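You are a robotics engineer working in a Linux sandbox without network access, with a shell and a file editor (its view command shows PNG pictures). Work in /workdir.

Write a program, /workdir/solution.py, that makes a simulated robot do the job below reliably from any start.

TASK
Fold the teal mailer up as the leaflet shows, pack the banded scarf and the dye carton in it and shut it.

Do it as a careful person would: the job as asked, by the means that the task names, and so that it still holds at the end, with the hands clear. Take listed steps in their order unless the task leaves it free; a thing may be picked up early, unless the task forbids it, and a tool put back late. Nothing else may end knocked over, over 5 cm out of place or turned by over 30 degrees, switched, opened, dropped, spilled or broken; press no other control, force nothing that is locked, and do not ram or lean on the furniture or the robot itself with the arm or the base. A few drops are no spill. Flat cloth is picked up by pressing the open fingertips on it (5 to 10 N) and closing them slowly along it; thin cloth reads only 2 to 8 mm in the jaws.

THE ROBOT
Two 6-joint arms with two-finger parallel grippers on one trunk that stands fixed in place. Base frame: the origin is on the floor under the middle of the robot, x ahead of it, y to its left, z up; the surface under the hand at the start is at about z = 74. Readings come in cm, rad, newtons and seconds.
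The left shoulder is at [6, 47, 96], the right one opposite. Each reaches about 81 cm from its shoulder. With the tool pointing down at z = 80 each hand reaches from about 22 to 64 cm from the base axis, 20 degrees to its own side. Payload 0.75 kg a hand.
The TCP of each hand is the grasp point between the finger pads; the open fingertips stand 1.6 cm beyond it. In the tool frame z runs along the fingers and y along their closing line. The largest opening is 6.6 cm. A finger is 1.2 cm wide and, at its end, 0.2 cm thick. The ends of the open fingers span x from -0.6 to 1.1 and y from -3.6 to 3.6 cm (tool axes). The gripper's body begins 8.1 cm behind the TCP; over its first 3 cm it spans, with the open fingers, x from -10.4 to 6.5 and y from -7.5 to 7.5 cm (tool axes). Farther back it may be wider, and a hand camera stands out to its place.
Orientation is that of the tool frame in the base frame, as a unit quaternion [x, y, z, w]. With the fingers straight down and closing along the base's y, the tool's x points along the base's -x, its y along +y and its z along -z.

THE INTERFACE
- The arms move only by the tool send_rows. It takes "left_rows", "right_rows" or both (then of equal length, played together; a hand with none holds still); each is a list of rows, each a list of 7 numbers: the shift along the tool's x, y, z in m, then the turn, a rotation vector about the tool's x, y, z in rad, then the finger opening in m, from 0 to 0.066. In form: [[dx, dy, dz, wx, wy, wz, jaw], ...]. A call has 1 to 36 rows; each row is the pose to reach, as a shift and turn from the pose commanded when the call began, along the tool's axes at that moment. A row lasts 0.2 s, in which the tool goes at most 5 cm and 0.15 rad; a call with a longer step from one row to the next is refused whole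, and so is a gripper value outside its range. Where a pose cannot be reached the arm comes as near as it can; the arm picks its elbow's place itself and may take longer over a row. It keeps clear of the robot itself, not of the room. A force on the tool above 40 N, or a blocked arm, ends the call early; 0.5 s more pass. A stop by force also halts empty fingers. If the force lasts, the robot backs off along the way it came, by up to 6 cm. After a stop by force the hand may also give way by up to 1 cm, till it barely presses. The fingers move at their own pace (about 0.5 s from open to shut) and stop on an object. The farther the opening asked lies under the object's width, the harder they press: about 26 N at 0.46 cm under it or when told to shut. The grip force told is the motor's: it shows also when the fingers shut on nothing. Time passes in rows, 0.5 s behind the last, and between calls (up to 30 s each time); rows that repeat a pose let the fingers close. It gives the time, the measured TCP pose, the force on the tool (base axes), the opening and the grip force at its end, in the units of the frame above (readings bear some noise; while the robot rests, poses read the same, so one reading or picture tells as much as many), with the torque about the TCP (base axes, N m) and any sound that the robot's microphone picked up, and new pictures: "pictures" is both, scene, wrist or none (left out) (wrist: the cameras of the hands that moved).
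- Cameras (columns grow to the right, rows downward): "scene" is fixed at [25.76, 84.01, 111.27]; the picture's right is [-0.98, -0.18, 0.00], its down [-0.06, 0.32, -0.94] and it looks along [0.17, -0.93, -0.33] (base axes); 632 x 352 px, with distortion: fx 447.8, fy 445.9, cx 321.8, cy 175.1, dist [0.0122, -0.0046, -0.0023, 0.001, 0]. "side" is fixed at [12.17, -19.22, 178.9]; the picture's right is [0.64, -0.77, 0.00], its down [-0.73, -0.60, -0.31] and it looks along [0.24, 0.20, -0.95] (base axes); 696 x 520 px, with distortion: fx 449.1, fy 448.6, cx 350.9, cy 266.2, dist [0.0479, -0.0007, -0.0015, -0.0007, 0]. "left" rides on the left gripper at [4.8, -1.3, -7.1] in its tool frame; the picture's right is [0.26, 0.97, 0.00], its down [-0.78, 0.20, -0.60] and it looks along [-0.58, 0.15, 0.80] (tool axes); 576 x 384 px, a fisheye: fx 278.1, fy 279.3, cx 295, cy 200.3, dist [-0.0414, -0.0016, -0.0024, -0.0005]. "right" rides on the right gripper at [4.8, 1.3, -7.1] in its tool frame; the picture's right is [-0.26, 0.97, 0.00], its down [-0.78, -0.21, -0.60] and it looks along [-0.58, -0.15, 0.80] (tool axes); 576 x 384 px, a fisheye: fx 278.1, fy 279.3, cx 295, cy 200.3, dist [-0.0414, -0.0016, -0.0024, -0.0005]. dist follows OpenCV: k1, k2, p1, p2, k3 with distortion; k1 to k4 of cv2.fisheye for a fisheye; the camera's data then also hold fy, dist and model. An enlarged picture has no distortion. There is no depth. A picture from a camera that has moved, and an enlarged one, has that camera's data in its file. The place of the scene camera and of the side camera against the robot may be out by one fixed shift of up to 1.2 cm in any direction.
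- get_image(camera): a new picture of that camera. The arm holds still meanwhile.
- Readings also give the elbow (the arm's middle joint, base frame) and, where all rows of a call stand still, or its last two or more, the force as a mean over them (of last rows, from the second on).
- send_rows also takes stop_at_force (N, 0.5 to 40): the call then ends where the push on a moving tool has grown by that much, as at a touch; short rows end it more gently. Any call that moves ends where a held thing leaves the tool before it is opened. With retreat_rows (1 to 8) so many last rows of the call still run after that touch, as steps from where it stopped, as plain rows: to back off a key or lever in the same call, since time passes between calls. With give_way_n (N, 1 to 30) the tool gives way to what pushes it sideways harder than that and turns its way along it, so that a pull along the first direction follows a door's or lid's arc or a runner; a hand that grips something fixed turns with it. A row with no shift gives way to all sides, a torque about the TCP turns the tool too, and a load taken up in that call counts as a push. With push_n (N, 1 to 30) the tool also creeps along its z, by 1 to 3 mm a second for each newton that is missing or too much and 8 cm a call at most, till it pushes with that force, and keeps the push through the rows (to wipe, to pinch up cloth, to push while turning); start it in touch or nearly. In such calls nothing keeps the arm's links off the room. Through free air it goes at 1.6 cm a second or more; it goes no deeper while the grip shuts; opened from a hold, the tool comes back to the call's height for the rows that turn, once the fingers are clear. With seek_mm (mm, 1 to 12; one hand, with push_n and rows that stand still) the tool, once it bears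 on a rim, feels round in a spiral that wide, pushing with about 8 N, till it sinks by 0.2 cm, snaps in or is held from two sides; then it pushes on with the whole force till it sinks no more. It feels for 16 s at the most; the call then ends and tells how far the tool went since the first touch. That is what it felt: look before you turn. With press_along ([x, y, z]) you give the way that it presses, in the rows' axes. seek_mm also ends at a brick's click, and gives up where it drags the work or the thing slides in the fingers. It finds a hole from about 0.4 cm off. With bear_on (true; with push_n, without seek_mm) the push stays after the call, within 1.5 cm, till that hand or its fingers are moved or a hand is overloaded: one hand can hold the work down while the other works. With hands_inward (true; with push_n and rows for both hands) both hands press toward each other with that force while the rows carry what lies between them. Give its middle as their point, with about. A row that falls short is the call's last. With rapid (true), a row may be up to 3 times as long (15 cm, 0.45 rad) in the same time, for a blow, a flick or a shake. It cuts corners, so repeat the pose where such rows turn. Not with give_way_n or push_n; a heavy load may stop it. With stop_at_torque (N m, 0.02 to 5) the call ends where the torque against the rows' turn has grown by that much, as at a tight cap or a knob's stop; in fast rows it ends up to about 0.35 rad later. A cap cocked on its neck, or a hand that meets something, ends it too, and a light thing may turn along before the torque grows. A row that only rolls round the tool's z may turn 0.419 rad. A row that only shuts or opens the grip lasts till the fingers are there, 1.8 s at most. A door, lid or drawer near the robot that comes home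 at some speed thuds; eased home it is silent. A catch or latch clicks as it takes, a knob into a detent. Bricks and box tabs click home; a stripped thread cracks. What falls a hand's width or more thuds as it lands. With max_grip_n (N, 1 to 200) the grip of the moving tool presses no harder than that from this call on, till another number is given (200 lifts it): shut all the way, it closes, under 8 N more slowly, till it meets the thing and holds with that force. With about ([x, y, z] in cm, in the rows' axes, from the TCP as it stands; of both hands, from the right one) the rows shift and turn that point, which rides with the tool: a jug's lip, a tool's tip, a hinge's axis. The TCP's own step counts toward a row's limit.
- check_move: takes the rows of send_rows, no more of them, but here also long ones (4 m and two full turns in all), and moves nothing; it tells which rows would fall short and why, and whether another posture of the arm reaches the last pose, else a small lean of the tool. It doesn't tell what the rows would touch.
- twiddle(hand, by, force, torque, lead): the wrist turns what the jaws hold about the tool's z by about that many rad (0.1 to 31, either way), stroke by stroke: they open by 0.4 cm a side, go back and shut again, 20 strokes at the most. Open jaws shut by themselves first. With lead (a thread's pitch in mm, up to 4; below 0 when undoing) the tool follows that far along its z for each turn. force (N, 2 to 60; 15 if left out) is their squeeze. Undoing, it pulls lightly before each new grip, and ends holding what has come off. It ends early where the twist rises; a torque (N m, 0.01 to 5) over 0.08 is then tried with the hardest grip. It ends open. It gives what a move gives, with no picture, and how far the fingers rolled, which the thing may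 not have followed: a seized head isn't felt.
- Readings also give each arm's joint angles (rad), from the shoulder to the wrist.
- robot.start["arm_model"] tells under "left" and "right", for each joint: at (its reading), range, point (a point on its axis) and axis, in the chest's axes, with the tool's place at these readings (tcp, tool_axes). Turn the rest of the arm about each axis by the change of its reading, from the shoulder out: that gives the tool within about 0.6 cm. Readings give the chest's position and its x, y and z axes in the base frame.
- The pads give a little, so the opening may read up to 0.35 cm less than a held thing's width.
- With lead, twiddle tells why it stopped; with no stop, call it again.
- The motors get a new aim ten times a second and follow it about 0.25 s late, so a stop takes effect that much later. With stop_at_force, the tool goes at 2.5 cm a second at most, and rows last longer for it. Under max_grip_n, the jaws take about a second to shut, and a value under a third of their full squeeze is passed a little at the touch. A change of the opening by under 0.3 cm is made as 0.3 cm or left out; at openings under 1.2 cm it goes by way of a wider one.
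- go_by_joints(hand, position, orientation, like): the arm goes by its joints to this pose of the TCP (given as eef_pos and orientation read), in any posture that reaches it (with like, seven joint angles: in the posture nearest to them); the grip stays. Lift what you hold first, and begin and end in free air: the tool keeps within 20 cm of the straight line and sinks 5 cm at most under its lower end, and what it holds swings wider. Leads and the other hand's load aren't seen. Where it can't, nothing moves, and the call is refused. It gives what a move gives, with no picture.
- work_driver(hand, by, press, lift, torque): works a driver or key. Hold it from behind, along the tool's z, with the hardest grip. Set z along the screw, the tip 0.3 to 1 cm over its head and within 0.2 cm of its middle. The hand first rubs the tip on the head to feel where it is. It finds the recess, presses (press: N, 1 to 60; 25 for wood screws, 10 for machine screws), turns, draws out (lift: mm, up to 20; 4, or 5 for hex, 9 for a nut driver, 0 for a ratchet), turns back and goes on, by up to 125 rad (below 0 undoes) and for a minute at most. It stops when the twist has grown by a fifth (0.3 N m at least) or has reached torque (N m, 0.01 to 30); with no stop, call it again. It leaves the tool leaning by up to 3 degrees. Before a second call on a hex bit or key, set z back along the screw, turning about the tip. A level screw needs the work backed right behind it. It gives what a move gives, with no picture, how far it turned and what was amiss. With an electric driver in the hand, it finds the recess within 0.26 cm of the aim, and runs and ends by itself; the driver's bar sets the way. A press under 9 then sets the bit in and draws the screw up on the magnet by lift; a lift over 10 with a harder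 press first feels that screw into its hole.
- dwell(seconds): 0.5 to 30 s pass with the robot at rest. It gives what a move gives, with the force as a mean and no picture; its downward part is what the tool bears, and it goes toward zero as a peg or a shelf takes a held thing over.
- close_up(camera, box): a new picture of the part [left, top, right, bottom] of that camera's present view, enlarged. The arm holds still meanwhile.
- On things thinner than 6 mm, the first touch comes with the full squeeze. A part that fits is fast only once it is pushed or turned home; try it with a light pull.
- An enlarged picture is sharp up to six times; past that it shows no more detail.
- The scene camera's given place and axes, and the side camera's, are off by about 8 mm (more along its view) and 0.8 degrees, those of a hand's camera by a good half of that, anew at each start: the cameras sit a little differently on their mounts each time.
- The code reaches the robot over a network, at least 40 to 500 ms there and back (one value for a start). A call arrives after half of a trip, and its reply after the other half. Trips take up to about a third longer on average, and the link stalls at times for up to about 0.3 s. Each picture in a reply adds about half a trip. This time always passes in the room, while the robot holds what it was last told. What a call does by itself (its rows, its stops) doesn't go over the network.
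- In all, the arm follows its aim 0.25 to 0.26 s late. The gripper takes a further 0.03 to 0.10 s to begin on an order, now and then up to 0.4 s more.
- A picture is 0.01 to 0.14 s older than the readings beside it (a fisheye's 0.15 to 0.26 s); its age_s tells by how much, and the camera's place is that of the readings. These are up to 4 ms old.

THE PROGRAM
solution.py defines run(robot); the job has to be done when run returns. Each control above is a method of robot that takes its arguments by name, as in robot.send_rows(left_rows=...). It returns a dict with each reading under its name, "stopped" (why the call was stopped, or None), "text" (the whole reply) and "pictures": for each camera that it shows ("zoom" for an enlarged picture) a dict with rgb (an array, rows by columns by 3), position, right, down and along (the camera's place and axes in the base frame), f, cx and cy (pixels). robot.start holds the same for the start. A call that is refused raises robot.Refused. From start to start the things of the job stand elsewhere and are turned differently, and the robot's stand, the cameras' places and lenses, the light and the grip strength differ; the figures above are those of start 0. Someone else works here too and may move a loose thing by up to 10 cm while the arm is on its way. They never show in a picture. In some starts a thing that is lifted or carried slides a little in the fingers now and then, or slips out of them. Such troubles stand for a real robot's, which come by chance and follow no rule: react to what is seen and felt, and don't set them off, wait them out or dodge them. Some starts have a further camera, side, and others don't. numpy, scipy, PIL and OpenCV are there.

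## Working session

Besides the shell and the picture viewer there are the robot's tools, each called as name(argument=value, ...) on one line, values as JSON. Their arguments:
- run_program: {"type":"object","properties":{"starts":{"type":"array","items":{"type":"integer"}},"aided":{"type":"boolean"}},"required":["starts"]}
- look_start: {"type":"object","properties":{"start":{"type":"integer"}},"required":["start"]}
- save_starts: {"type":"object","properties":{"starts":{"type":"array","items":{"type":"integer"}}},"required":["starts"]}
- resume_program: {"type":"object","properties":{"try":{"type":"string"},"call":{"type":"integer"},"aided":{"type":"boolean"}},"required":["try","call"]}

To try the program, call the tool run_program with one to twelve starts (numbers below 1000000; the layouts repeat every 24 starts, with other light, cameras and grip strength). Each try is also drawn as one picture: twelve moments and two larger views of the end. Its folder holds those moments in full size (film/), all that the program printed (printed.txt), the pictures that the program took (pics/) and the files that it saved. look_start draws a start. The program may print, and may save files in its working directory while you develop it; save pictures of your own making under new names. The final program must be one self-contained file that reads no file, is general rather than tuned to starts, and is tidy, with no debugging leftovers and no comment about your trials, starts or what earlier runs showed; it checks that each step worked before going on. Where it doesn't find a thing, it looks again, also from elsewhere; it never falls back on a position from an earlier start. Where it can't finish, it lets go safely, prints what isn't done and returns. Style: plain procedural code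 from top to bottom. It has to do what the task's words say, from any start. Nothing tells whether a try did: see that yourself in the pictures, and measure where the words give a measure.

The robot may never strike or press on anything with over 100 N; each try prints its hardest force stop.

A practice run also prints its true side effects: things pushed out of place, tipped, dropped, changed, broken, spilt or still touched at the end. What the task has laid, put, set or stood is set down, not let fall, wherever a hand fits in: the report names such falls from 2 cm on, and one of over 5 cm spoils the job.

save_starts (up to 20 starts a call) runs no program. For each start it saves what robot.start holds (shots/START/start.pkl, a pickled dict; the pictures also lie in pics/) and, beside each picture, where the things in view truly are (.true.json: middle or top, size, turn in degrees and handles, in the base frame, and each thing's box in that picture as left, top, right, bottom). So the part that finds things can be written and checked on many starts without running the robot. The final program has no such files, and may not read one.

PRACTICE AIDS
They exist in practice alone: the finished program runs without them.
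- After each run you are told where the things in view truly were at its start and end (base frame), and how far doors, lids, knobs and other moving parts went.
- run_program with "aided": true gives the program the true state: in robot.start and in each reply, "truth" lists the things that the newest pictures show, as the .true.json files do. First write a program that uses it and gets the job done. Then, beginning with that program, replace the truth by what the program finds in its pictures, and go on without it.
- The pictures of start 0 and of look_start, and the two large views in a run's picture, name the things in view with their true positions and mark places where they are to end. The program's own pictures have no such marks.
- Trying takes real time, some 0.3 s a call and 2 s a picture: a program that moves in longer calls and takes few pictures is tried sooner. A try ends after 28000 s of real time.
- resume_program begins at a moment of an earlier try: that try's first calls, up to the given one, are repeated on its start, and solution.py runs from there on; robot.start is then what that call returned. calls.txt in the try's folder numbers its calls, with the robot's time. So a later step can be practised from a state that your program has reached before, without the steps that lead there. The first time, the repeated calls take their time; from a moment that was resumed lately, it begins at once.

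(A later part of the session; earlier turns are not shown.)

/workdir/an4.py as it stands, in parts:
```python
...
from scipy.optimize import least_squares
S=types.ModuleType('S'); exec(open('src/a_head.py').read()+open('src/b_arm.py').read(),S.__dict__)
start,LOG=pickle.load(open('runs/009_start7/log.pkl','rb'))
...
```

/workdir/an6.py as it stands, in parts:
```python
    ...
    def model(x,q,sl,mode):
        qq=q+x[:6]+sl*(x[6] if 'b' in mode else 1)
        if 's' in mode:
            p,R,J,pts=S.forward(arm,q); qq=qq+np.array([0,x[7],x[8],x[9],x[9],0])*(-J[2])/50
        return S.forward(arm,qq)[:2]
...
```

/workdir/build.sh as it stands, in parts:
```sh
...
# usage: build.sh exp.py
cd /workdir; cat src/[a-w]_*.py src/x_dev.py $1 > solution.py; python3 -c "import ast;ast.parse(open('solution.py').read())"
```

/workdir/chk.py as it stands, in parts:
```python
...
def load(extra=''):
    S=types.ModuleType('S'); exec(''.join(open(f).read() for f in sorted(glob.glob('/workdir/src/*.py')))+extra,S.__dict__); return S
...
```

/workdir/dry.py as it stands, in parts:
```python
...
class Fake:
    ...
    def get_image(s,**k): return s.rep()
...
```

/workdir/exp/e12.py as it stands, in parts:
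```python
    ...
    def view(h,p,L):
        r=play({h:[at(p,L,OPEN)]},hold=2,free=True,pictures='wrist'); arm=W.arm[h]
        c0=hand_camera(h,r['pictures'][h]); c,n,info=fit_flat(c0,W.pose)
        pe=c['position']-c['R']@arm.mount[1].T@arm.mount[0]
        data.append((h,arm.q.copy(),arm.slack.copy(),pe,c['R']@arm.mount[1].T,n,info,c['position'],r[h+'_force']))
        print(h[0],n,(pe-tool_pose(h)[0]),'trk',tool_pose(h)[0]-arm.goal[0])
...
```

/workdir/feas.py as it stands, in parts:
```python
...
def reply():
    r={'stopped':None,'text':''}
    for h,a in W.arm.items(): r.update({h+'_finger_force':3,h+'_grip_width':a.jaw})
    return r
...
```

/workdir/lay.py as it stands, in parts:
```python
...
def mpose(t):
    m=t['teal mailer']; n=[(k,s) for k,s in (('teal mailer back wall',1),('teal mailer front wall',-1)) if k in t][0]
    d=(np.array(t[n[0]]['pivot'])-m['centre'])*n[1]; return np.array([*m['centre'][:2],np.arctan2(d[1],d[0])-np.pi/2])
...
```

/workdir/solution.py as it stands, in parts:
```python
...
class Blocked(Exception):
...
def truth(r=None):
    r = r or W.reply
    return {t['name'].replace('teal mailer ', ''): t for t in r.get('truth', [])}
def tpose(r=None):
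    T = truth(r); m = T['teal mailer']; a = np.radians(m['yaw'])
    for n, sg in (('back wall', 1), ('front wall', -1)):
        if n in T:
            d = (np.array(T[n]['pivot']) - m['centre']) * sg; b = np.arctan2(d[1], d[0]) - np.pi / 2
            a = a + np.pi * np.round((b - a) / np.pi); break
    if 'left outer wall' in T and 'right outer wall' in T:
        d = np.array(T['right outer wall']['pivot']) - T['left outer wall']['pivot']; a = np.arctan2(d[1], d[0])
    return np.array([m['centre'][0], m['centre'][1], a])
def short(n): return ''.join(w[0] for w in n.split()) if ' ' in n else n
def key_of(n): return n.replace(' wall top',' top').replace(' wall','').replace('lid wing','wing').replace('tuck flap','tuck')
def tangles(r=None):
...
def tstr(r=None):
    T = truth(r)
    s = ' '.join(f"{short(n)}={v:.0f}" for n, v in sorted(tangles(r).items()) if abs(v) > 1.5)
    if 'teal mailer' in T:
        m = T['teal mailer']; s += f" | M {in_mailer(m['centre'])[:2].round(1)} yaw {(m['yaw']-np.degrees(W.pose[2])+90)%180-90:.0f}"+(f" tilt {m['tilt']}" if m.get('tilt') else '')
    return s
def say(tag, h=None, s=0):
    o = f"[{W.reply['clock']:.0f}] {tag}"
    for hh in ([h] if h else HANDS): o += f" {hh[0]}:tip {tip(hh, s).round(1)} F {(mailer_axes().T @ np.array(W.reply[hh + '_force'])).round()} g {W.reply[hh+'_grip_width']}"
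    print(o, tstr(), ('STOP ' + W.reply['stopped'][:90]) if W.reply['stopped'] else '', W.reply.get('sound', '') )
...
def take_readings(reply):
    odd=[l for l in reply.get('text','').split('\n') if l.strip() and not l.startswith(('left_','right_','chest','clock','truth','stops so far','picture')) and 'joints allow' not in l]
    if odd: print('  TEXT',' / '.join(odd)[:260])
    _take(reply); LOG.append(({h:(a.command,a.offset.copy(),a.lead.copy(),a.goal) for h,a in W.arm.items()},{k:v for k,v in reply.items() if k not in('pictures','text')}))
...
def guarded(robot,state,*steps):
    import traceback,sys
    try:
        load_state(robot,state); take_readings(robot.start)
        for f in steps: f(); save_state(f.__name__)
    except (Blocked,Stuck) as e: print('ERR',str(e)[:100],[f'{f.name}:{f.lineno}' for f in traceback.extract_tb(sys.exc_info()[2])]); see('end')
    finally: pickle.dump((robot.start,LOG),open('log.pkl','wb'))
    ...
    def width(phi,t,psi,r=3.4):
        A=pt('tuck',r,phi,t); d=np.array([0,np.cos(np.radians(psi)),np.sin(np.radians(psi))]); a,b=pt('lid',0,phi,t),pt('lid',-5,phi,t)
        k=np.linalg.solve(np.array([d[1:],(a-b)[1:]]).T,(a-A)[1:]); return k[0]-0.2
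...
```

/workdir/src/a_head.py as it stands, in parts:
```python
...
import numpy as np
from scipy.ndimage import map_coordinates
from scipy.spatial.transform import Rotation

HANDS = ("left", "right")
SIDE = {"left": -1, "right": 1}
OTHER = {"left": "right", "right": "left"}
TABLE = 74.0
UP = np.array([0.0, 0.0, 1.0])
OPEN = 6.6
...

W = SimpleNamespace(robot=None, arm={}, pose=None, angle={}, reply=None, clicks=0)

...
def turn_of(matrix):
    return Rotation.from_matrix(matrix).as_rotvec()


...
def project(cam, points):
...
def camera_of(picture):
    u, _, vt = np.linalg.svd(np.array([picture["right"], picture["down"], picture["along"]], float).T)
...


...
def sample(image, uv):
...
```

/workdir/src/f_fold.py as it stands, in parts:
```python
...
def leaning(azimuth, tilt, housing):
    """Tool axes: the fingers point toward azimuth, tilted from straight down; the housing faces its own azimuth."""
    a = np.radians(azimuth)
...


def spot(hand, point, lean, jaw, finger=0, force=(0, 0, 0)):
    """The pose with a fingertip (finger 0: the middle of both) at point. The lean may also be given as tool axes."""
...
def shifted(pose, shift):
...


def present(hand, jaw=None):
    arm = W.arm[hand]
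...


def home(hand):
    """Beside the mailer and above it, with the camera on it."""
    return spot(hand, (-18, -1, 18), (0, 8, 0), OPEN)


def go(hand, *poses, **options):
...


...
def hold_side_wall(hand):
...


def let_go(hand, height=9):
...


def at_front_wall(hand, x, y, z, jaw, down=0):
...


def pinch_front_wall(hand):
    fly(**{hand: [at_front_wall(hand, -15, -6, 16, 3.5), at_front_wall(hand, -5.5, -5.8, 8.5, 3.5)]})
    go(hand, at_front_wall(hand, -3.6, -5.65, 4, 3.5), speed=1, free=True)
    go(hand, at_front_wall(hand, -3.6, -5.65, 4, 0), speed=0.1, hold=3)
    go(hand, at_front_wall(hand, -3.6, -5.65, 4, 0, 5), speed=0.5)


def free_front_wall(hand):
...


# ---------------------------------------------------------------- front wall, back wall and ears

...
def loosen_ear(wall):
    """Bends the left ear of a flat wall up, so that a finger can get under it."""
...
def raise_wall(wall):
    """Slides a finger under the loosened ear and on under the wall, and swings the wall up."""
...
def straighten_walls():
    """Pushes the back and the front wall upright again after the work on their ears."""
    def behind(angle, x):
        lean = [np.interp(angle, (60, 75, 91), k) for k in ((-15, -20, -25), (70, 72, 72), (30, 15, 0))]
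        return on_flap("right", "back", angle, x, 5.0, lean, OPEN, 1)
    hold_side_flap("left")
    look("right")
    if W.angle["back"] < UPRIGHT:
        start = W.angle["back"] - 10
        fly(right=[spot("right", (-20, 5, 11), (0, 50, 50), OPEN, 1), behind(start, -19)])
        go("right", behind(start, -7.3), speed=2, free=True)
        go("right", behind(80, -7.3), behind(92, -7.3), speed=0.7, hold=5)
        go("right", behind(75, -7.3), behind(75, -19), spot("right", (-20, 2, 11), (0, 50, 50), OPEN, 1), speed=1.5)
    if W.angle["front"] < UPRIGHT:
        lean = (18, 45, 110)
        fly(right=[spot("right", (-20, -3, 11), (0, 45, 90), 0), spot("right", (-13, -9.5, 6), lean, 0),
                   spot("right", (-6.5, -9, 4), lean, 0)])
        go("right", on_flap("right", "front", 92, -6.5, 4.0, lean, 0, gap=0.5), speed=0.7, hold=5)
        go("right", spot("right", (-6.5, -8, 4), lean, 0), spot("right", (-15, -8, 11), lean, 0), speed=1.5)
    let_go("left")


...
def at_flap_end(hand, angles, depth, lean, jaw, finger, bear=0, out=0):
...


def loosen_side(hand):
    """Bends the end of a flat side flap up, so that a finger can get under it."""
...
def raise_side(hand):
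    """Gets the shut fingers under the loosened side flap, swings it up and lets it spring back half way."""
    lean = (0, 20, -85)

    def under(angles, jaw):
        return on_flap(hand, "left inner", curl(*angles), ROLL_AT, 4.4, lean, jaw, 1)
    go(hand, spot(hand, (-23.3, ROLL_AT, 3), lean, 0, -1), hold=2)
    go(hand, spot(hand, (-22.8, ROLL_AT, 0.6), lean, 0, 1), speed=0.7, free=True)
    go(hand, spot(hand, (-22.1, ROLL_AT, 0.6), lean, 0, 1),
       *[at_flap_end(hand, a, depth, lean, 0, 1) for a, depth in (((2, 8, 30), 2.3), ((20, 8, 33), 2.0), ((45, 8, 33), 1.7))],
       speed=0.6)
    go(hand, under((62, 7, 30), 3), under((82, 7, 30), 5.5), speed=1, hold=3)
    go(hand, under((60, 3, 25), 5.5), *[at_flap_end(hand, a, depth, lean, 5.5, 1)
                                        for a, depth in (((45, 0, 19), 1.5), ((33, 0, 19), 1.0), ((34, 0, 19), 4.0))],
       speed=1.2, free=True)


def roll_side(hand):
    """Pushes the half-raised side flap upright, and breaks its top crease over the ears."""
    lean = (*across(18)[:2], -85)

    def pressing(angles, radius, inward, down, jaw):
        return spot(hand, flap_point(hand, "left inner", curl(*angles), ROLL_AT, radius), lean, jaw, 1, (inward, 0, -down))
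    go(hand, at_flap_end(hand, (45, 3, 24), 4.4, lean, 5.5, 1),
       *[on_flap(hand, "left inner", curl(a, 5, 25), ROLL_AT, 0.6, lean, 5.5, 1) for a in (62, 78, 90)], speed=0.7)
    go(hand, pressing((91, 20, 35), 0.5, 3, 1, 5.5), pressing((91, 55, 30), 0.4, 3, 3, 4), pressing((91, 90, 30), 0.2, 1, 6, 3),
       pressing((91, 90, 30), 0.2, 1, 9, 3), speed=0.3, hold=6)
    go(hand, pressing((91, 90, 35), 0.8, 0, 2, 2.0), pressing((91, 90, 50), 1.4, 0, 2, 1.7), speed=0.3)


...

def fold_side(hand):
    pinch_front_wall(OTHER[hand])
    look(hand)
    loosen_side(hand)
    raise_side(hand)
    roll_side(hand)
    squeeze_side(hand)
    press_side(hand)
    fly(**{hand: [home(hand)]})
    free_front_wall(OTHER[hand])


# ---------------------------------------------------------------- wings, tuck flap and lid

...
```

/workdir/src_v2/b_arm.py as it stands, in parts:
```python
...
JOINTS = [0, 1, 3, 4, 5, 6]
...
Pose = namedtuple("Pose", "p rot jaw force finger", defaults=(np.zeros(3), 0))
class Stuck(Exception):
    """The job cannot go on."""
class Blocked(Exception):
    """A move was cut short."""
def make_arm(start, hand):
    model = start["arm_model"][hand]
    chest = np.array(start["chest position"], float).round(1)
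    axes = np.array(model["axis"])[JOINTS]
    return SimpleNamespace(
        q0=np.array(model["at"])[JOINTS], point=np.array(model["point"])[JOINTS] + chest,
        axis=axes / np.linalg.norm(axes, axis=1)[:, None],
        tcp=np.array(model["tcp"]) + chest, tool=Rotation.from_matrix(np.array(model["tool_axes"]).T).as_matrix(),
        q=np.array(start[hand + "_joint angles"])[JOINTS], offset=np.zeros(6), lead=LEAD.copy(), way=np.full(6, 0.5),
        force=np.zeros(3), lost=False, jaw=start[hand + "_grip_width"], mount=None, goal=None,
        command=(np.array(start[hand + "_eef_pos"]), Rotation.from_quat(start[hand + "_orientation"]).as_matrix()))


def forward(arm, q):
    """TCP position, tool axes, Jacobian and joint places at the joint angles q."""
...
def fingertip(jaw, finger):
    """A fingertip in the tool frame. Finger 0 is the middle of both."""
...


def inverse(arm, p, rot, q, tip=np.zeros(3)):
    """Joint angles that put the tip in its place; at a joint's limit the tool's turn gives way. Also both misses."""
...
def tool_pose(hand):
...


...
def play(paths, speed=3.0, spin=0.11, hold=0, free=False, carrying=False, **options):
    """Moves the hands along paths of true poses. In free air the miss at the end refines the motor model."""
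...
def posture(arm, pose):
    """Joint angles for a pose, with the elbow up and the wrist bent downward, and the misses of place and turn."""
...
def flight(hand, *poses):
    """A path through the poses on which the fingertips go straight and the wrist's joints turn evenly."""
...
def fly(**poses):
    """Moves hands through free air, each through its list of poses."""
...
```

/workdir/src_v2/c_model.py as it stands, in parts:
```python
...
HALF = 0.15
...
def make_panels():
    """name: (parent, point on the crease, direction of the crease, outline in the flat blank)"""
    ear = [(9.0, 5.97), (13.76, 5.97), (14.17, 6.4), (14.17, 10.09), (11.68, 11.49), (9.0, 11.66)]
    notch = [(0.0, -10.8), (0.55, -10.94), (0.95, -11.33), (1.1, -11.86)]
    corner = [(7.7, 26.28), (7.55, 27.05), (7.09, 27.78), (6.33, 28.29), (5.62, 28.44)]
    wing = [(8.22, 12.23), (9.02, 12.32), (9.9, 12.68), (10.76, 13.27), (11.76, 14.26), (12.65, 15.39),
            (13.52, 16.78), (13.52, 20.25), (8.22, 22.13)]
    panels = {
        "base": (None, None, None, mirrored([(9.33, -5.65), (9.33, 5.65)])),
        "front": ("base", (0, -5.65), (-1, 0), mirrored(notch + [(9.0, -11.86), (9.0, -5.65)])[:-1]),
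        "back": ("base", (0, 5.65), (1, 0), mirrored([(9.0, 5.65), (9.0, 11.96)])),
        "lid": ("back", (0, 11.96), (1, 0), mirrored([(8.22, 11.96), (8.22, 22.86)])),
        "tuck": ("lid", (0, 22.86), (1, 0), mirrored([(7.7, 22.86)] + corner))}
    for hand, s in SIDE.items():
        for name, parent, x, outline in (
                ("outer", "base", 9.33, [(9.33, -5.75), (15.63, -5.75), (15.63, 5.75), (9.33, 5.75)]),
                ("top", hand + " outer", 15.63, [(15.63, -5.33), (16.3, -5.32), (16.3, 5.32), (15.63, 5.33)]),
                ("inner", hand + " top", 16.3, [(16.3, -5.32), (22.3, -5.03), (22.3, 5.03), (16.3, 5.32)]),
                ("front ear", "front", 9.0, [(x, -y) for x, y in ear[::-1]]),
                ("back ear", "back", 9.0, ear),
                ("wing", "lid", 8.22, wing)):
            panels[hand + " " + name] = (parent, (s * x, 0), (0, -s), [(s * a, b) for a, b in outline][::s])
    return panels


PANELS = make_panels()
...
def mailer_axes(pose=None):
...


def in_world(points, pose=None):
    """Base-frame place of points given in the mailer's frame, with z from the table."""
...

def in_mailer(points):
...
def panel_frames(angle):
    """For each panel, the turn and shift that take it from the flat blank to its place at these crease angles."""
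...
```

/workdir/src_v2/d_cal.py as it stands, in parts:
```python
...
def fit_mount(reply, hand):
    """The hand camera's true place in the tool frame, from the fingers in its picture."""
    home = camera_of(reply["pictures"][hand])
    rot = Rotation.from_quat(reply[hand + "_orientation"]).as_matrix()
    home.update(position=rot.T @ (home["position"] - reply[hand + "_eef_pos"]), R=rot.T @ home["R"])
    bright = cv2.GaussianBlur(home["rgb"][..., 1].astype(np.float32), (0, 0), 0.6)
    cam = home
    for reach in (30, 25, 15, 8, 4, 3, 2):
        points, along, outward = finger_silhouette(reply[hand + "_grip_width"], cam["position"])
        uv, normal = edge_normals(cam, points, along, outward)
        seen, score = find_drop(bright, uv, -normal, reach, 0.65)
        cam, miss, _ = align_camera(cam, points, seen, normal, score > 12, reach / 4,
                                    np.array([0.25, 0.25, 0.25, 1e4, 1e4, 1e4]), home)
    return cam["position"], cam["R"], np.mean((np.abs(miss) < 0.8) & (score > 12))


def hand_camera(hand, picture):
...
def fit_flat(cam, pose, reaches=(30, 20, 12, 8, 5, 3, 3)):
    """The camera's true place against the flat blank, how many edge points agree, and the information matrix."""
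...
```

View /workdir/pics/t.png

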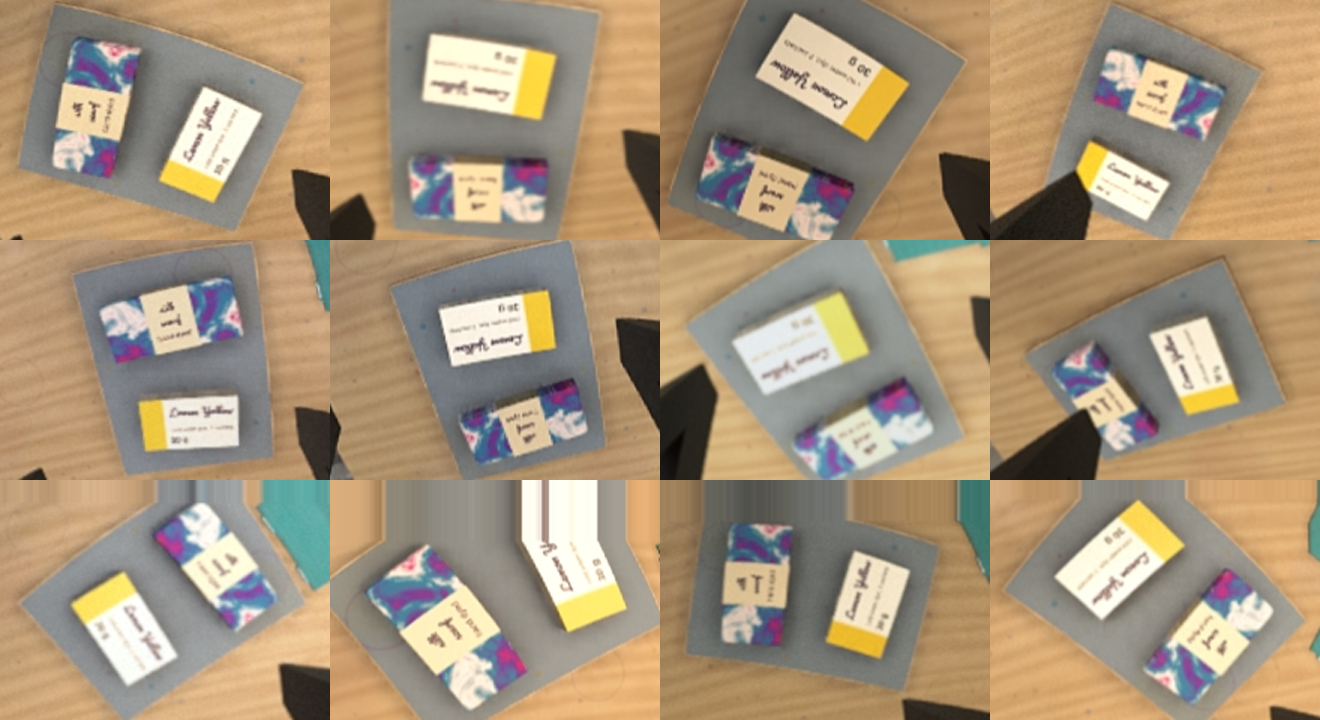

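```bash
cd /workdir; cp -r src src_v3; python3 - <<'E'
import re
s=open('src/a_head.py').read()
s=s.replace("from scipy.ndimage import map_coordinates\n","from scipy.ndimage import map_coordinates\nfrom scipy.optimize import least_squares\n")
s=s.replace("W = SimpleNamespace(robot=None, arm={}, pose=None, angle={}, reply=None, clicks=0)",
"# What the program knows: the arms, the mailer's pose (x, y, yaw) and crease angles, and the free room on the table.\nW = SimpleNamespace(robot=None, reply=None, arm={}, pose=None, angle={}, clicks=0, room=None)")
open('src/a_head.py','w').write(s)

s=open('src/b_arm.py').read()
s=s.replace("force=np.zeros(3), lost=False, jaw","force=np.zeros(3), lost=True, jaw")
s=s.replace('''    axes = np.array(model["axis"])[JOINTS]
    return''','''    axes = np.array(model["axis"])[JOINTS]
    pose = np.array(start[hand + "_eef_pos"]), Rotation.from_quat(start[hand + "_orientation"]).as_matrix()
    return''')
s=s.replace('''mount=None, goal=None,
        command=(np.array(start[hand + "_eef_pos"]), Rotation.from_quat(start[hand + "_orientation"]).as_matrix()))''','''mount=None, goal=pose, command=pose)''')
open('src/b_arm.py','w').write(s)

s=open('src/c_model.py').read()
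s+='''def surface_points(name, step=2.0):
    """A grid of points on a panel of the flat blank, clear of its edges."""
    outline = np.array(PANELS[name][3], np.float32)
    low, high = outline.min(0), outline.max(0)
    grid = [(x, y) for x in np.arange(low[0] + 1.2, high[0], step) for y in np.arange(low[1] + 1.2, high[1], step)]
    return np.array([(x, y, HALF) for x, y in grid if cv2.pointPolygonTest(outline, (float(x), float(y)), True) > 0.9]).reshape(-1, 3)


SURFACE = {name: surface_points(name) for name in PANELS}


def folded(points, angle):
    """Where the points of each panel lie in the mailer's frame at these crease angles."""
    return np.vstack([points[name] @ rot.T + shift for name, (rot, shift) in panel_frames(angle).items()])


def pose_change(goal, start):
    """The shift and the shortest turn from one pose of the mailer to another."""
    d = np.asarray(goal, float) - start
    return np.array([d[0], d[1], (d[2] + np.pi) % (2 * np.pi) - np.pi])


'''
open('src/c_model.py','w').write(s)

s=open('src/d_cal.py').read()
s+='''def picture(hand):
    take_readings(W.robot.get_image(camera=hand))
    return hand_camera(hand, W.reply["pictures"][hand])


def colours(cam):
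    """Which pixels show the teal card, and which the wooden table."""
    r, g, b = cv2.split(cv2.GaussianBlur(cam["rgb"].astype(np.float32), (0, 0), 0.8))
    warmth = (r - b) / (r + b + 20)
    return (g - r > 0.17 * (g + r + 10)) & (b < 1.25 * g), warmth > 0.55 * np.median(np.r_[warmth[warmth > 0.12], 0.25])


def pick(image, uv):
    """The image's nearest pixels, and 0 outside it."""
    u, v = np.rint(uv[..., 0]).astype(int), np.rint(uv[..., 1]).astype(int)
    return np.pad(image, 1)[np.clip(v + 1, 0, image.shape[0] + 1), np.clip(u + 1, 0, image.shape[1] + 1)]


def search_pose(cams):
    """The pose, anywhere before the robot, at which most of the mailer falls on teal and least on the table."""
    points = folded(SURFACE, W.angle)
    signs = [cv2.blur(np.subtract(*colours(cam), dtype=np.float32), (5, 5)) for cam in cams]

    def ranked(xs, ys, yaws, stride):
        places = np.array([(x, y, 0) for x in xs for y in ys])
        found = []
        for yaw in yaws:
            world = in_world(points[::stride], (0, 0, yaw)) + places[:, None]
            score = sum(pick(sign, project(cam, world)).mean(1) for cam, sign in zip(cams, signs))
            found.append((score.max() / len(cams), (*places[score.argmax(), :2], yaw)))
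        return sorted(found, reverse=True)
    steps = np.linspace(-1, 1, 7)
    coarse = ranked(np.arange(20, 54, 2.0), np.arange(-20, 42, 2.0), np.radians(np.arange(-270, 90, 10)), 3)
    score, pose = max(ranked(x + 2 * steps, y + 2 * steps, yaw + 0.1 * steps, 1)[0] for _, (x, y, yaw) in coarse[:5])
    return np.array(pose), score


def fit_arms(views):
    """The joints' offsets and the blank's pose that best explain where the hands were seen to be against the blank."""
    def misses(x):
        out = [3 * x[3:], 0.01 * (x[:3] - W.pose)]
        for hand, q, p, rot in views:
            p1, r1 = forward(W.arm[hand], q + x[3:].reshape(2, 6)[HANDS.index(hand)])[:2]
            out += [p1 - in_world(p, x[:3]), 10 * turn_of(r1 @ (mailer_axes(x[:3]) @ rot).T)]
        return np.concatenate(out)
    fit = least_squares(misses, np.r_[W.pose, W.arm["left"].offset, W.arm["right"].offset], loss="soft_l1", f_scale=0.3)
    W.pose = fit.x[:3]
    for arm, offset in zip(W.arm.values(), fit.x[3:].reshape(2, 6)):
        p, rot = forward(arm, inverse(arm, *arm.goal, arm.q + arm.offset)[0] - arm.offset + offset)[:2]
        arm.goal, arm.offset = (p, rot), offset
    return np.sqrt(np.mean(fit.fun[15:] ** 2))


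def sight_blank(hand, cam):
    """The hand's joints and its true pose in the mailer's frame, from its picture of the flat blank; None if unsure."""
    arm, pose = W.arm[hand], W.pose
    true, count, _ = fit_flat(cam, pose)
    if count < 250:
        found = search_pose([cam])[0]
        again, more, _ = fit_flat(cam, found)
        if more > count:
            true, count, pose = again, more, found
    rot = true["R"] @ arm.mount[1].T
    place = (true["position"] - rot @ arm.mount[0] - in_world([0, 0, 0], pose)) @ mailer_axes(pose)
    return (hand, arm.q.copy(), place, mailer_axes(pose).T @ rot) if count > 120 else None


'''
open('src/d_cal.py','w').write(s)

s=open('src/f_fold.py').read()
s=s.replace('''def home(hand):
    """Beside the mailer and above it, with the camera on it."""
    return spot(hand, (-18, -1, 18), (0, 8, 0), OPEN)
''','''def carried(pose, goal):
    """The pose that a hand has when the mailer, and the hand with it, has gone to goal."""
    swing = mailer_axes(goal) @ mailer_axes().T
    return pose._replace(p=in_world(in_mailer(pose.p), goal), rot=swing @ pose.rot, force=swing @ pose.force)


def viewpoint(hand, point, lean):
    """A pose to look from. It follows the mailer as far as the arms reach well."""
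    return carried(spot(hand, point, lean, OPEN), np.clip(W.pose, (34, 3, np.radians(-100)), (39, 21, np.radians(-75))))


def home(hand):
    """Beside the mailer and above it, with the camera on it."""
    return viewpoint(hand, (-18, -1, 18), (0, 8, 0))


def look(*hands, changed=()):
    """Brings the mailer's pose and crease angles up to date. The changed creases may stand at any angle."""
    fly(**{hand: [home(hand)] for hand in hands})
    track([picture(hand) for hand in hands], changed)
''')
s=s.replace("lean = (18, 45, 110)","lean = (35, 35, 0)").replace('spot("right", (-20, -3, 11), (0, 45, 90), 0), spot("right", (-13, -9.5, 6), lean, 0),','spot("right", (-13, -9.5, 10), lean, 0),')
s=s.replace('''fly(right=[spot("right", (-13, -9.5, 10), lean, 0),
                   spot(''','''fly(right=[spot("right", (-13, -9.5, 10), lean, 0), spot(''')
s=s.replace('''    go(hand, under((60, 3, 25), 5.5), *[at_flap_end(hand, a, depth, lean, 5.5, 1)
                                        for a, depth in (((45, 0, 19), 1.5), ((33, 0, 19), 1.0), ((34, 0, 19), 4.0))],
       speed=1.2, free=True)
''','''    go(hand, under((60, 3, 25), 5.5), *[at_flap_end(hand, a, depth, lean, 5.5, 1)
                                        for a, depth in (((45, 0, 19), 1.5), ((33, 0, 19), 1.0), ((33, 0, 19), -3))],
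       speed=1.2, free=True)
''')
s=s.replace('''    go(hand, at_flap_end(hand, (45, 3, 24), 4.4, lean, 5.5, 1),
''','''    rest = [W.angle[f"{hand} {part}"] for part in ("outer", "top", "inner")]
    rest[0] -= 8
    fly(**{hand: [at_flap_end(hand, rest, -3, lean, 5.5, 1)]})
    go(hand, at_flap_end(hand, rest, 4.0, lean, 5.5, 1), speed=1.2, free=True)
    go(hand, at_flap_end(hand, (45, 3, 24), 4.4, lean, 5.5, 1),
''')
s=s.replace('''def fold_side(hand):
    pinch_front_wall(OTHER[hand])
    look(hand)
    loosen_side(hand)
    raise_side(hand)
    roll_side(hand)
''','''def lift_side(hand):
    pinch_front_wall(OTHER[hand])
    look(hand)
    loosen_side(hand)
    raise_side(hand)
    fly(**{hand: [home(hand)]})
    free_front_wall(OTHER[hand])


def latch_side(hand):
    pinch_front_wall(OTHER[hand])
    look(hand)
    roll_side(hand)
''')
open('src/f_fold.py','w').write(s.rstrip()+'\n\n\n')
E
cat > src/g_stage.py <<'E'
# ---------------------------------------------------------------- getting ready, and keeping the mailer in reach

VIEWS = (((-14, 2, 14), (30, 5, 90)), ((-10, -2, 9), (-20, 25, 40)), ((-14, 2, 8), (90, 25, 30)), ((-11, -3, 10), (-60, 20, -20)),
         ((-13, -2, 7), (-20, 30, 70)), ((-13, 2, 7), (30, 10, 10)), ((-14, 0, 6), (100, 20, 80)))
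CELLS = np.stack(np.meshgrid(np.arange(0, 80, 0.25), np.arange(-70, 70, 0.25), indexing="ij"), -1)


def overhead(x, y, height, tilt=0, facing=0):
    """A pose in the base frame, with the open fingertips at x, y and the camera facing that azimuth."""
    rot = leaning(facing, tilt, facing)
    return Pose(np.array([x, y, TABLE + height]) - rot @ fingertip(OPEN, 0), rot, OPEN)


def find_blank():
    """Looks over the table from several places until the flat blank is in view."""
    for left, right in ((24, -12), (38, 4), (8, -28)):
        fly(left=[overhead(36, left, 26, -5, -50)], right=[overhead(36, right, 26, -5, 50)])
        W.pose, score = search_pose([picture(hand) for hand in HANDS])
        if score > 0.45:
            return
    raise Stuck("the teal mailer is not to be seen")


def calibrate(views):
    """Learns the joints' offsets and the blank's pose from views of the blank; begins again if they disagree."""
    for _ in range(3):
        seen = []
        for point, lean in views:
            fly(**{hand: [viewpoint(hand, point, lean)] for hand in HANDS})
            seen += filter(None, [sight_blank(hand, picture(hand)) for hand in HANDS])
            counts = [sum(view[0] == hand for view in seen) for hand in HANDS]
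            error = fit_arms(seen) if min(counts) else np.inf
        if min(counts) >= 2 and error < 0.25:
            return
        find_blank()
    raise Stuck("the hands cannot be placed against the mailer")


def map_table():
    """For each cell of the table, how far it is to the nearest thing other than the mailer."""
    free, taken = np.zeros(CELLS.shape[:2], bool), np.zeros(CELLS.shape[:2], bool)
    for y in (-28, -12):
        fly(left=[overhead(33, y + 44, 26, -10)], right=[overhead(33, y, 26, -10)])
        for cam in [picture(hand) for hand in HANDS]:
            uv = project(cam, np.dstack([CELLS, np.full(free.shape, TABLE + 0.5)]))
            free |= pick(np.logical_or(*colours(cam)), uv)
            taken |= pick(cam["rgb"].max(2) > 70, uv)
    things = cv2.morphologyEx(np.uint8(taken & ~free & (CELLS[..., 0] > 27)), cv2.MORPH_OPEN, np.ones((5, 5)))
    things = cv2.morphologyEx(things, cv2.MORPH_CLOSE, np.ones((17, 17)))
    W.room = (cv2.distanceTransform(1 - things, cv2.DIST_L2, 5) - cv2.distanceTransform(things, cv2.DIST_L2, 5)) / 4


def crowding(points, pose):
    """How far the worst of these points of the mailer's frame comes nearer than 1.5 cm to other things."""
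    return max(0, 1.5 - sample(W.room, 4 * (in_world(points, pose)[:, :2] - CELLS[0, 0])[:, ::-1]).min())


def footprint():
    """Points along the edges of the mailer's panels that are low enough to meet things on the table."""
    points = folded({name: np.vstack([np.linspace([*a, 0], [*b, 0], 8) for a, b in zip(p[3], p[3][1:] + p[3][:1])])
                     for name, p in PANELS.items()}, W.angle)
    return points[points[:, 2] < 3.2]


def best_stage(yaw, reach):
    """The pose of the mailer nearest to where both hands work best, with the table free to reach cm on its right."""
    points = np.vstack([footprint(), [(reach - 3 * (abs(y) > 7), y, 0) for y in range(-7, 8)],
                        [(reach - 3, y, 0) for y in range(-12, 15) if reach > 20]])
    poses = [np.array([x, y, np.radians(yaw + d)]) for x in (36.5, 35.5) for y in np.arange(6, 23.0) for d in (0, -5, 5)]
    return min(poses, key=lambda p: 10 * crowding(points, p) + p[1] + abs(p[0] - 36.5) + 0.6 * abs(np.degrees(p[2]) - yaw))


def next_leg(goal):
    """The end of the first straight slide on a way to goal that keeps clear of other things."""
    points, change = footprint(), pose_change(goal, W.pose)

    def cost(via):
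        legs = np.vstack([np.linspace(W.pose, via, 8)[1:], np.linspace(via, W.pose + change, 8)[1:]])
        detour = np.linalg.norm((via - W.pose) * [1, 1, 15]) + np.linalg.norm((W.pose + change - via) * [1, 1, 15])
        return sum(crowding(points, pose) ** 2 for pose in legs) + 0.3 * detour + 1.5 * (via != W.pose + change).any()
    vias = [W.pose + change] + [np.array([x, y, W.pose[2] + part * change[2]]) for x in range(31, 42, 2) for y in range(6, 27, 3)
                                for part in (0, 0.5, 1)]
    step = min((via for via in vias if np.abs((via - W.pose) * [1, 1, 15]).max() > 0.7), key=cost) - W.pose
    return W.pose + step / np.ceil(abs(step[2]) / 0.6 + 1e-9)


def drag_blank(goal):
    """Presses the fingertips of both hands on panels that lie flat, and slides the mailer to goal."""
    if max(W.angle.values()) < 20:
        points = np.vstack(list(SURFACE.values()))
    else:
        points = np.array([(s * x, 0, HALF) for s in (-1, 1) for x in (17.5, 19, 20.5)])
    places = {}
    for hand in HANDS:
        ideal = 38, np.clip((W.pose[1] + goal[1]) / 2, 3, 12) - 11 * SIDE[hand]
        misses = [np.linalg.norm(in_world(points, pose)[:, :2] - ideal, axis=1) for pose in (W.pose, goal)]
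        places[hand] = points[np.maximum(*misses).argmin()]

    def at(hand, pose, height, down=0):
        point = in_world([*places[hand][:2], 0.4 + height], pose)
        away = np.degrees(np.arctan2(*(point - W.arm[hand].point[0])[1::-1]))
        rot = leaning(away, 28, away)
        return Pose(point - rot @ fingertip(0, 0), rot, 0, -down * UP)
    fly(**{hand: [at(hand, W.pose, 10), at(hand, W.pose, 2)] for hand in HANDS})
    play({hand: [at(hand, W.pose, 0.5)] for hand in HANDS}, speed=0.7, free=True)
    play({hand: [at(hand, W.pose, 0), at(hand, W.pose, 0, 4)] for hand in HANDS}, speed=0.4)
    play({hand: [at(hand, pose, 0, 4) for pose in np.linspace(W.pose, goal, 5)[1:]] for hand in HANDS}, speed=1)
    play({hand: [at(hand, goal, 0), at(hand, goal, 1)] for hand in HANDS}, speed=1)
    play({hand: [at(hand, goal, 10)] for hand in HANDS}, free=True)
    W.pose = goal


def slide_box(goal):
    """Takes the box by its front wall and slides it to goal."""
    hand = "left" if W.pose[1] + goal[1] > 16 else "right"
    pinch_front_wall(hand, 0)
    go(hand, *[carried(present(hand), pose) for pose in np.linspace(W.pose, goal, 5)[1:]], speed=0.8, spin=0.04, hold=2)
    W.pose = goal
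    free_front_wall(hand)


def stage(yaw, reach):
    """Slides the mailer to where the next step can be done, unless it lies there already."""
    for _ in range(8):
        goal = best_stage(yaw, reach)
        if (np.abs(pose_change(goal, W.pose)) < (1.2, 1.5, 0.07)).all():
            return
        flat = max(W.angle[hand + " outer"] + W.angle[hand + " inner"] for hand in HANDS) < 12
        (drag_blank if flat else slide_box)(next_leg(goal))
        look(*HANDS)
    raise Stuck("the mailer does not slide into reach")


E
python3 - <<'E'
s=open('/workdir/src/f_fold.py').read()
s=s.replace("def pinch_front_wall(hand):","def pinch_front_wall(hand, down=5):").replace("at_front_wall(hand, -3.6, -5.65, 4, 0, 5), speed=0.5)","at_front_wall(hand, -3.6, -5.65, 4, 0, down), speed=0.5)")
open('/workdir/src/f_fold.py','w').write(s)
s=open('/workdir/src/g_stage.py').read()
s=s.replace("[(reach - 3 * (abs(y) > 7), y, 0) for y in range(-7, 8)],\n                        [(reach - 3, y, 0) for y in range(-12, 15) if reach > 20]])","[(reach, y, 0) for y in range(-7, 8)] + [(22, y, 0) for y in range(-12, 15) if reach > 22]])")
open('/workdir/src/g_stage.py','w').write(s)
E
cat > src/h_pack.py <<'E'
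# ---------------------------------------------------------------- packing

def over_thing(thing, height, jaw, flip):
    """The right hand's pose with the fingertips height over a thing's top, and the jaws across its width."""
    facing = np.degrees(thing[3]) + 180 * flip
    rot = leaning(facing + 180, 3, facing)
    return Pose(thing[:3] + height * UP - rot @ fingertip(jaw, 0), rot, jaw)


def take_thing(name):
    """Grips the scarf or the carton across its width and lifts it a little."""
    arm, thing = W.arm["right"], find_thing(name)
    flip = min((0, 1), key=lambda k: posture(arm, over_thing(thing, 0, OPEN, k))[2]
               + abs(posture(arm, over_thing(thing, 0, OPEN, k))[0][5]))
    fly(right=[over_thing(thing, 9, OPEN, flip)])
    for _ in range(4):
        fly(right=[over_thing(thing, 3, OPEN, flip)])
        before, thing = thing, find_thing(name, thing)
        if np.linalg.norm(thing[:2] - before[:2]) < 1.5:
            break
    go("right", over_thing(thing, 0.6, OPEN, flip), speed=0.6, free=True)
    go("right", over_thing(thing, -GRIP_DEPTH, OPEN, flip), speed=0.5, hold=2)
    go("right", over_thing(thing, -GRIP_DEPTH, 0, flip), hold=6, max_grip_n=12)
    if abs(W.reply["right_grip_width"] - GOODS[name][1]) > 0.7:
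        raise Blocked(f"the grip misses the {name}")
    go("right", over_thing(thing, 1.8, 0, flip), speed=0.8, carrying=True)


def put_thing(name, floor):
    """Carries the thing over the side wall and sets it down on floor, the height of what lies in the box."""
    def at(x, y, bottom, jaw=0):
        return spot("right", (x, y, bottom + GOODS[name][2] - GRIP_DEPTH), (0, 4, 180), jaw)
    play({"right": flight("right", at(-19, -3, 3.8))}, speed=2, spin=0.1, free=True, carrying=True)
    go("right", at(-17.5, -3, 7.8), at(-0.7, -3, 7.8), speed=1.5, carrying=True)
    go("right", at(-0.7, -0.3, 7.5), at(-0.7, -0.1, floor - 0.1), speed=0.6, hold=2, carrying=True)
    go("right", at(-0.7, -0.1, floor - 0.1, GOODS[name][1] + 0.6), hold=4, max_grip_n=200)
    go("right", at(-0.7, -0.2, 7, GOODS[name][1] + 0.6), at(-0.7, -3, 8.5, OPEN), speed=1)


def pack(name, floor):
    take_thing(name)
    hold_side_wall("left")
    put_thing(name, floor)
    fly(right=[spot("right", (-16, -4, 16), (0, 8, 180), OPEN)])
    let_go("left")


E
cat > src/e_track.py <<'E'
GOODS = {"banded scarf": (11.4, 5.4, 1.9), "dye carton": (9.0, 5.2, 1.8)}
GRIP_DEPTH = 1.2


E
cat > src/w_run.py <<'E'
# ---------------------------------------------------------------- the job

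def back_off():
    """Frees both hands after a move that was cut short."""
    for hand, arm in W.arm.items():
        jaw = max(arm.jaw, min(W.reply[hand + "_grip_width"] + 2, OPEN))
        for shift in (np.zeros(3), -4 * arm.goal[1][:, 2], 6 * UP):
            try:
                go(hand, shifted(present(hand, jaw), shift), speed=1.5, max_grip_n=200)
            except (Blocked, Stuck):
                continue


def fold(action, args, least, changed, yaw=-90, reach=25):
    """Does one step of the folding, again if need be, until each crease in least stands at its angle or more."""
    for tries in range(5):
        lacking = [name for name in least if W.angle[name] < least[name]]
        if not lacking:
            return
        if tries == 4:
            raise Stuck(f"the {lacking[0]} panel does not stay folded")
        try:
            stage(yaw, reach)
            action(*args)
        except Blocked:
            back_off()
        look(*HANDS, changed=changed)


def lift_wall(wall):
    loosen_ear(wall)
    raise_wall(wall)


def get_ready(robot):
    W.robot, W.reply, W.angle = robot, robot.start, dict.fromkeys(PANELS, 0.0)
    for hand in HANDS:
        W.arm[hand] = make_arm(robot.start, hand)
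        W.arm[hand].mount = fit_mount(robot.start, hand)[:2]
    find_blank()
    calibrate(VIEWS[:4])
    map_table()
    stage(-90, 25)
    calibrate(VIEWS)


def raise_walls():
    for wall in ("back", "front"):
        fold(lift_wall, [wall], {wall: 30}, [wall, f"left {wall} ear"])
    fold(crease_front_wall, [], {"front": 72}, ["front"])
    fold(crease_back_wall, [], {"back": 72}, ["back"])


def fold_ears():
    for hand in HANDS:
        for wall in ("back", "front"):
            fold(fold_ear, [hand, wall], {f"{hand} {wall} ear": 72}, [f"{hand} {wall} ear"])
    fold(straighten_walls, [], {"back": 82, "front": 82}, ["back", "front"])


def fold_sides():
    for hand, yaw, reach in (("right", -90, 25), ("left", -80, 10)):
        flap = [f"{hand} {part}" for part in ("outer", "top", "inner")]
        fold(lift_side, [hand], {flap[0]: 20}, flap, yaw, reach)
        fold(latch_side, [hand], {flap[0]: 80, flap[2]: 80}, flap, yaw, min(reach, 12.5))


def pack_goods():
    stage(-88, 10)
    pack("banded scarf", 0.3)
    look(*HANDS)
    stage(-88, 10)
    pack("dye carton", 2.2)
    look(*HANDS)


def shut_box():
    for hand in ("right", "left"):
        fold(fold_wing, [hand], {hand + " wing": 84}, [hand + " wing"], -88, 10)
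    fold(fold_tuck, [], {"tuck": 42}, ["tuck"], -88, 10)
    fold(shut_lid, [], {"lid": 85}, ["lid", "tuck"], -88, 10)


E
cp src/x_dev.py src_v3/x_dev_old.py
cat > src/x_dev.py <<'E'
import pickle, time, traceback, sys
np.set_printoptions(precision=2, suppress=True, linewidth=200)
AIDED = True; LOOKS = []; TR = {}; T0 = time.time()
def truth(): return TR
def tpose(T):
    m = T['teal mailer']; a = np.radians(m['yaw'])
    for n, sg in (('back wall', 1), ('front wall', -1)):
        if n in T:
            d = (np.array(T[n]['pivot']) - m['centre']) * sg; b = np.arctan2(d[1], d[0]) - np.pi / 2
            a = a + np.pi * np.round((b - a) / np.pi); break
    if 'left outer wall' in T and 'right outer wall' in T:
        d = np.array(T['right outer wall']['pivot']) - T['left outer wall']['pivot']; a = np.arctan2(d[1], d[0])
    return W.pose + pose_change([m['centre'][0], m['centre'][1], a], W.pose)
def short(n): return ''.join(w[0] for w in n.split()) if ' ' in n else n
def key_of(n): return n.replace(' wall top',' top').replace(' wall','').replace('lid wing','wing').replace('tuck flap','tuck')
def tangles(T0):
    T={key_of(n):t for n,t in T0.items() if 'now' in t}; A={k:t['now'] for k,t in T.items()}
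    def ang(k,sg):
        d=mailer_axes().T@np.array(T[k]['axis'])*(1 if k.startswith('left') else -1); return np.degrees(np.arctan2(d[2]*sg,d[1]))
    for s in HANDS:
        if s+' front ear' in T: A.setdefault('front',ang(s+' front ear',-1))
        if s+' back ear' in T: A.setdefault('back',ang(s+' back ear',1))
    for s in HANDS:
        if s+' wing' in T and 'back' in A: A.setdefault('lid',(ang(s+' wing',1)-A['back']+90)%360-90)
    return A
def astr(A): return ' '.join(f"{short(n)}={v:.0f}" for n, v in sorted(A.items()) if abs(v) > 1.5)
def pstr(p): return f"({p[0]:.1f},{p[1]:.1f},{np.degrees(p[2]):.0f})"
def where(): return '/'.join(f.name for f in traceback.extract_stack()[:-2] if f.filename.endswith('solution.py') and f.name not in ('run','guarded','look','fold','track','<module>','play','go','fly','<listcomp>'))
def say(*a): print(f"[{W.reply['clock']:.0f}]", *a, flush=True)
_take = take_readings
def take_readings(reply):
    odd=[l for l in reply.get('text','').split('\n') if l.strip() and not l.startswith(('left_','right_','chest','clock','truth','stops so far','picture')) and 'joints allow' not in l]
    _take(reply)
    if odd: say('  TEXT',where(),' / '.join(odd)[:200])
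    if reply.get('pictures') and reply['clock'] > TR.get('_t', -9) + 3: TR.clear()
    if reply.get('pictures'): TR['_t'] = reply['clock']; TR.update({t['name'].replace('teal mailer ', ''): t for t in reply.get('truth', [])})
def keep(kind, cams, **k):
    LOOKS.append(dict(kind=kind, where=where(), clock=W.reply['clock'], cams=[dict(c, rgb=cv2.imencode('.png', c['rgb'])[1]) for c in cams], truth=dict(TR),
        pose=None if W.pose is None else W.pose.copy(), angle=dict(W.angle), hands={h:(*tool_pose(h),W.reply[h+'_grip_width']) for h in HANDS}, **k))
_track = globals().get('track')
def track(cams, changed=()):
    keep('track', cams, changed=list(changed)); old = dict(W.angle)
    if not AIDED: _track(cams, changed)
    has = 'teal mailer' in TR
    if has: tp, ta = tpose(TR), tangles(TR); LOOKS[-1].update(tpose=tp, tangle=ta)
    if AIDED and has: W.pose = tp; W.angle.update(ta)
    err = ''
    if has and not AIDED: err = ' ERR '+pstr(W.pose-tp)+' '+' '.join(f'{short(k)}{W.angle[k]-v:+.0f}' for k,v in ta.items() if abs(W.angle[k]-v)>5)
    say(where(), pstr(W.pose), ' '.join(f"{short(k)}={v:.0f}" for k,v in W.angle.items() if abs(v-old[k])>3 or k in changed)+err)
_find_thing = globals().get('find_thing')
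def find_thing(name, near=None):
    if not AIDED: return _find_thing(name, near)
    if near is None: fly(right=[overhead(33, -25, 24, -10)])
    c = picture('right'); keep('thing', [c], name=name, near=near)
    if name not in TR: take_readings(W.robot.get_image(camera='scene'))
    t = TR[name]; a = np.radians(t['yaw']); a = a if near is None else a + np.pi*np.round((near[3]-a)/np.pi)
    say(name, t['centre'], t['yaw']); return np.array([*t['centre'][:2], t['foot_top_z'][1], a])
_fit_arms = fit_arms
def fit_arms(views):
    e = _fit_arms(views); W.last = (len(views), e); return e
_calibrate = calibrate
def calibrate(views):
    _calibrate(views); say('cal', W.last[0], round(W.last[1], 3), pstr(W.pose), 'err', pstr(W.pose - tpose(TR)) if 'teal mailer' in TR else '', *[np.degrees(a.offset).round(1) for a in W.arm.values()])
_back_off = back_off
def back_off():
    e = sys.exc_info(); say('BLOCKED', str(e[1])[:110], [f'{f.name}:{f.lineno}' for f in traceback.extract_tb(e[2])][1:]); _back_off()
def save_state(name):
    pickle.dump({k: v for k, v in vars(W).items() if k != 'robot'}, open(name + '.state', 'wb')); say('STATE', name, f'real {time.time()-T0:.0f}')
def guarded(robot, state, *steps):
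    try:
        if state: vars(W).update(pickle.load(open(state, 'rb'))); W.robot = robot; take_readings(robot.start)
        else: get_ready(robot); save_state('ready')
        for f in steps: f(); save_state(f.__name__)
    except (Blocked, Stuck) as e: say('ERR', str(e)[:100], [f'{f.name}:{f.lineno}' for f in traceback.extract_tb(sys.exc_info()[2])])
    finally: pickle.dump(LOOKS, open('looks.pkl', 'wb'))
E
cat > exp/e50.py <<'E'
def run(robot): guarded(robot,None)
E
./build.sh exp/e50.py
cat > t1.py <<'E'
import chk,pickle,numpy as np,time,lay
S=chk.load(); W=S.W; W.angle=dict.fromkeys(S.PANELS,0.0); T=pickle.load(open('truth0.pkl','rb'))
for i in range(24):
    st=pickle.load(open(f'shots/{i}/start.pkl','rb')); cams=[S.camera_of(st['pictures'][h]) for h in S.HANDS]; t=time.time()
    p,s=S.search_pose(cams); tp=lay.mpose(T[i]); print(i,S.pstr(tp),S.pstr(S.pose_change(p,tp)),round(s,2),round(time.time()-t,1))
E
python3 t1.py
```

```text
0 (26.8,10.2,-98) (0.5,-2.2,4) 0.6 0.2
1 (31.9,18.0,-94) (0.1,-2.0,4) 0.35 0.2
2 (32.7,5.8,-85) (-0.7,0.2,1) 0.63 0.2
3 (36.9,15.1,-122) (-0.9,0.2,2) 0.67 0.2
4 (43.4,15.0,-45) (-2.1,1.7,3) 0.55 0.2
5 (32.6,16.4,-97) (0.7,-1.1,1) 0.75 0.2
6 (36.1,17.7,-103) (2.6,0.3,-1) 0.67 0.2
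7 (35.8,9.8,-86) (0.2,0.9,2) 0.72 0.2
8 (34.2,2.3,-36) (1.8,-0.3,-0) 0.67 0.2
9 (28.9,26.4,-91) (0.4,-0.4,-1) 0.75 0.2
10 (35.9,11.1,-84) (1.4,0.2,-2) 0.75 0.2
11 (32.3,24.7,-84) (-1.6,3.3,-2) 0.5 0.2
12 (30.5,-0.7,-66) (0.8,-0.6,-2) 0.59 0.2
13 (29.3,1.9,-73) (-0.6,-1.2,-0) 0.61 0.2
14 (30.9,7.3,-74) (-0.9,-2.0,1) 0.68 0.2
15 (38.7,0.9,-42) (1.3,-0.2,-2) 0.56 0.2
16 (36.2,19.1,-80) (1.1,0.9,2) 0.84 0.2
17 (39.4,9.3,-62) (-2.1,-0.6,4) 0.69 0.2
18 (34.1,5.5,-66) (-0.8,-1.5,-0) 0.69 0.2
19 (37.2,11.3,-69) (0.8,1.4,-3) 0.73 0.2
20 (34.5,1.5,-65) (-2.5,-2.2,1) 0.65 0.2
21 (29.4,6.1,-63) (1.3,1.2,-2) 0.72 0.1
22 (37.0,20.3,-53) (-2.3,-1.0,3) 0.75 0.2
23 (37.4,9.9,-23) (0.6,-2.6,5) 0.53 0.2
```

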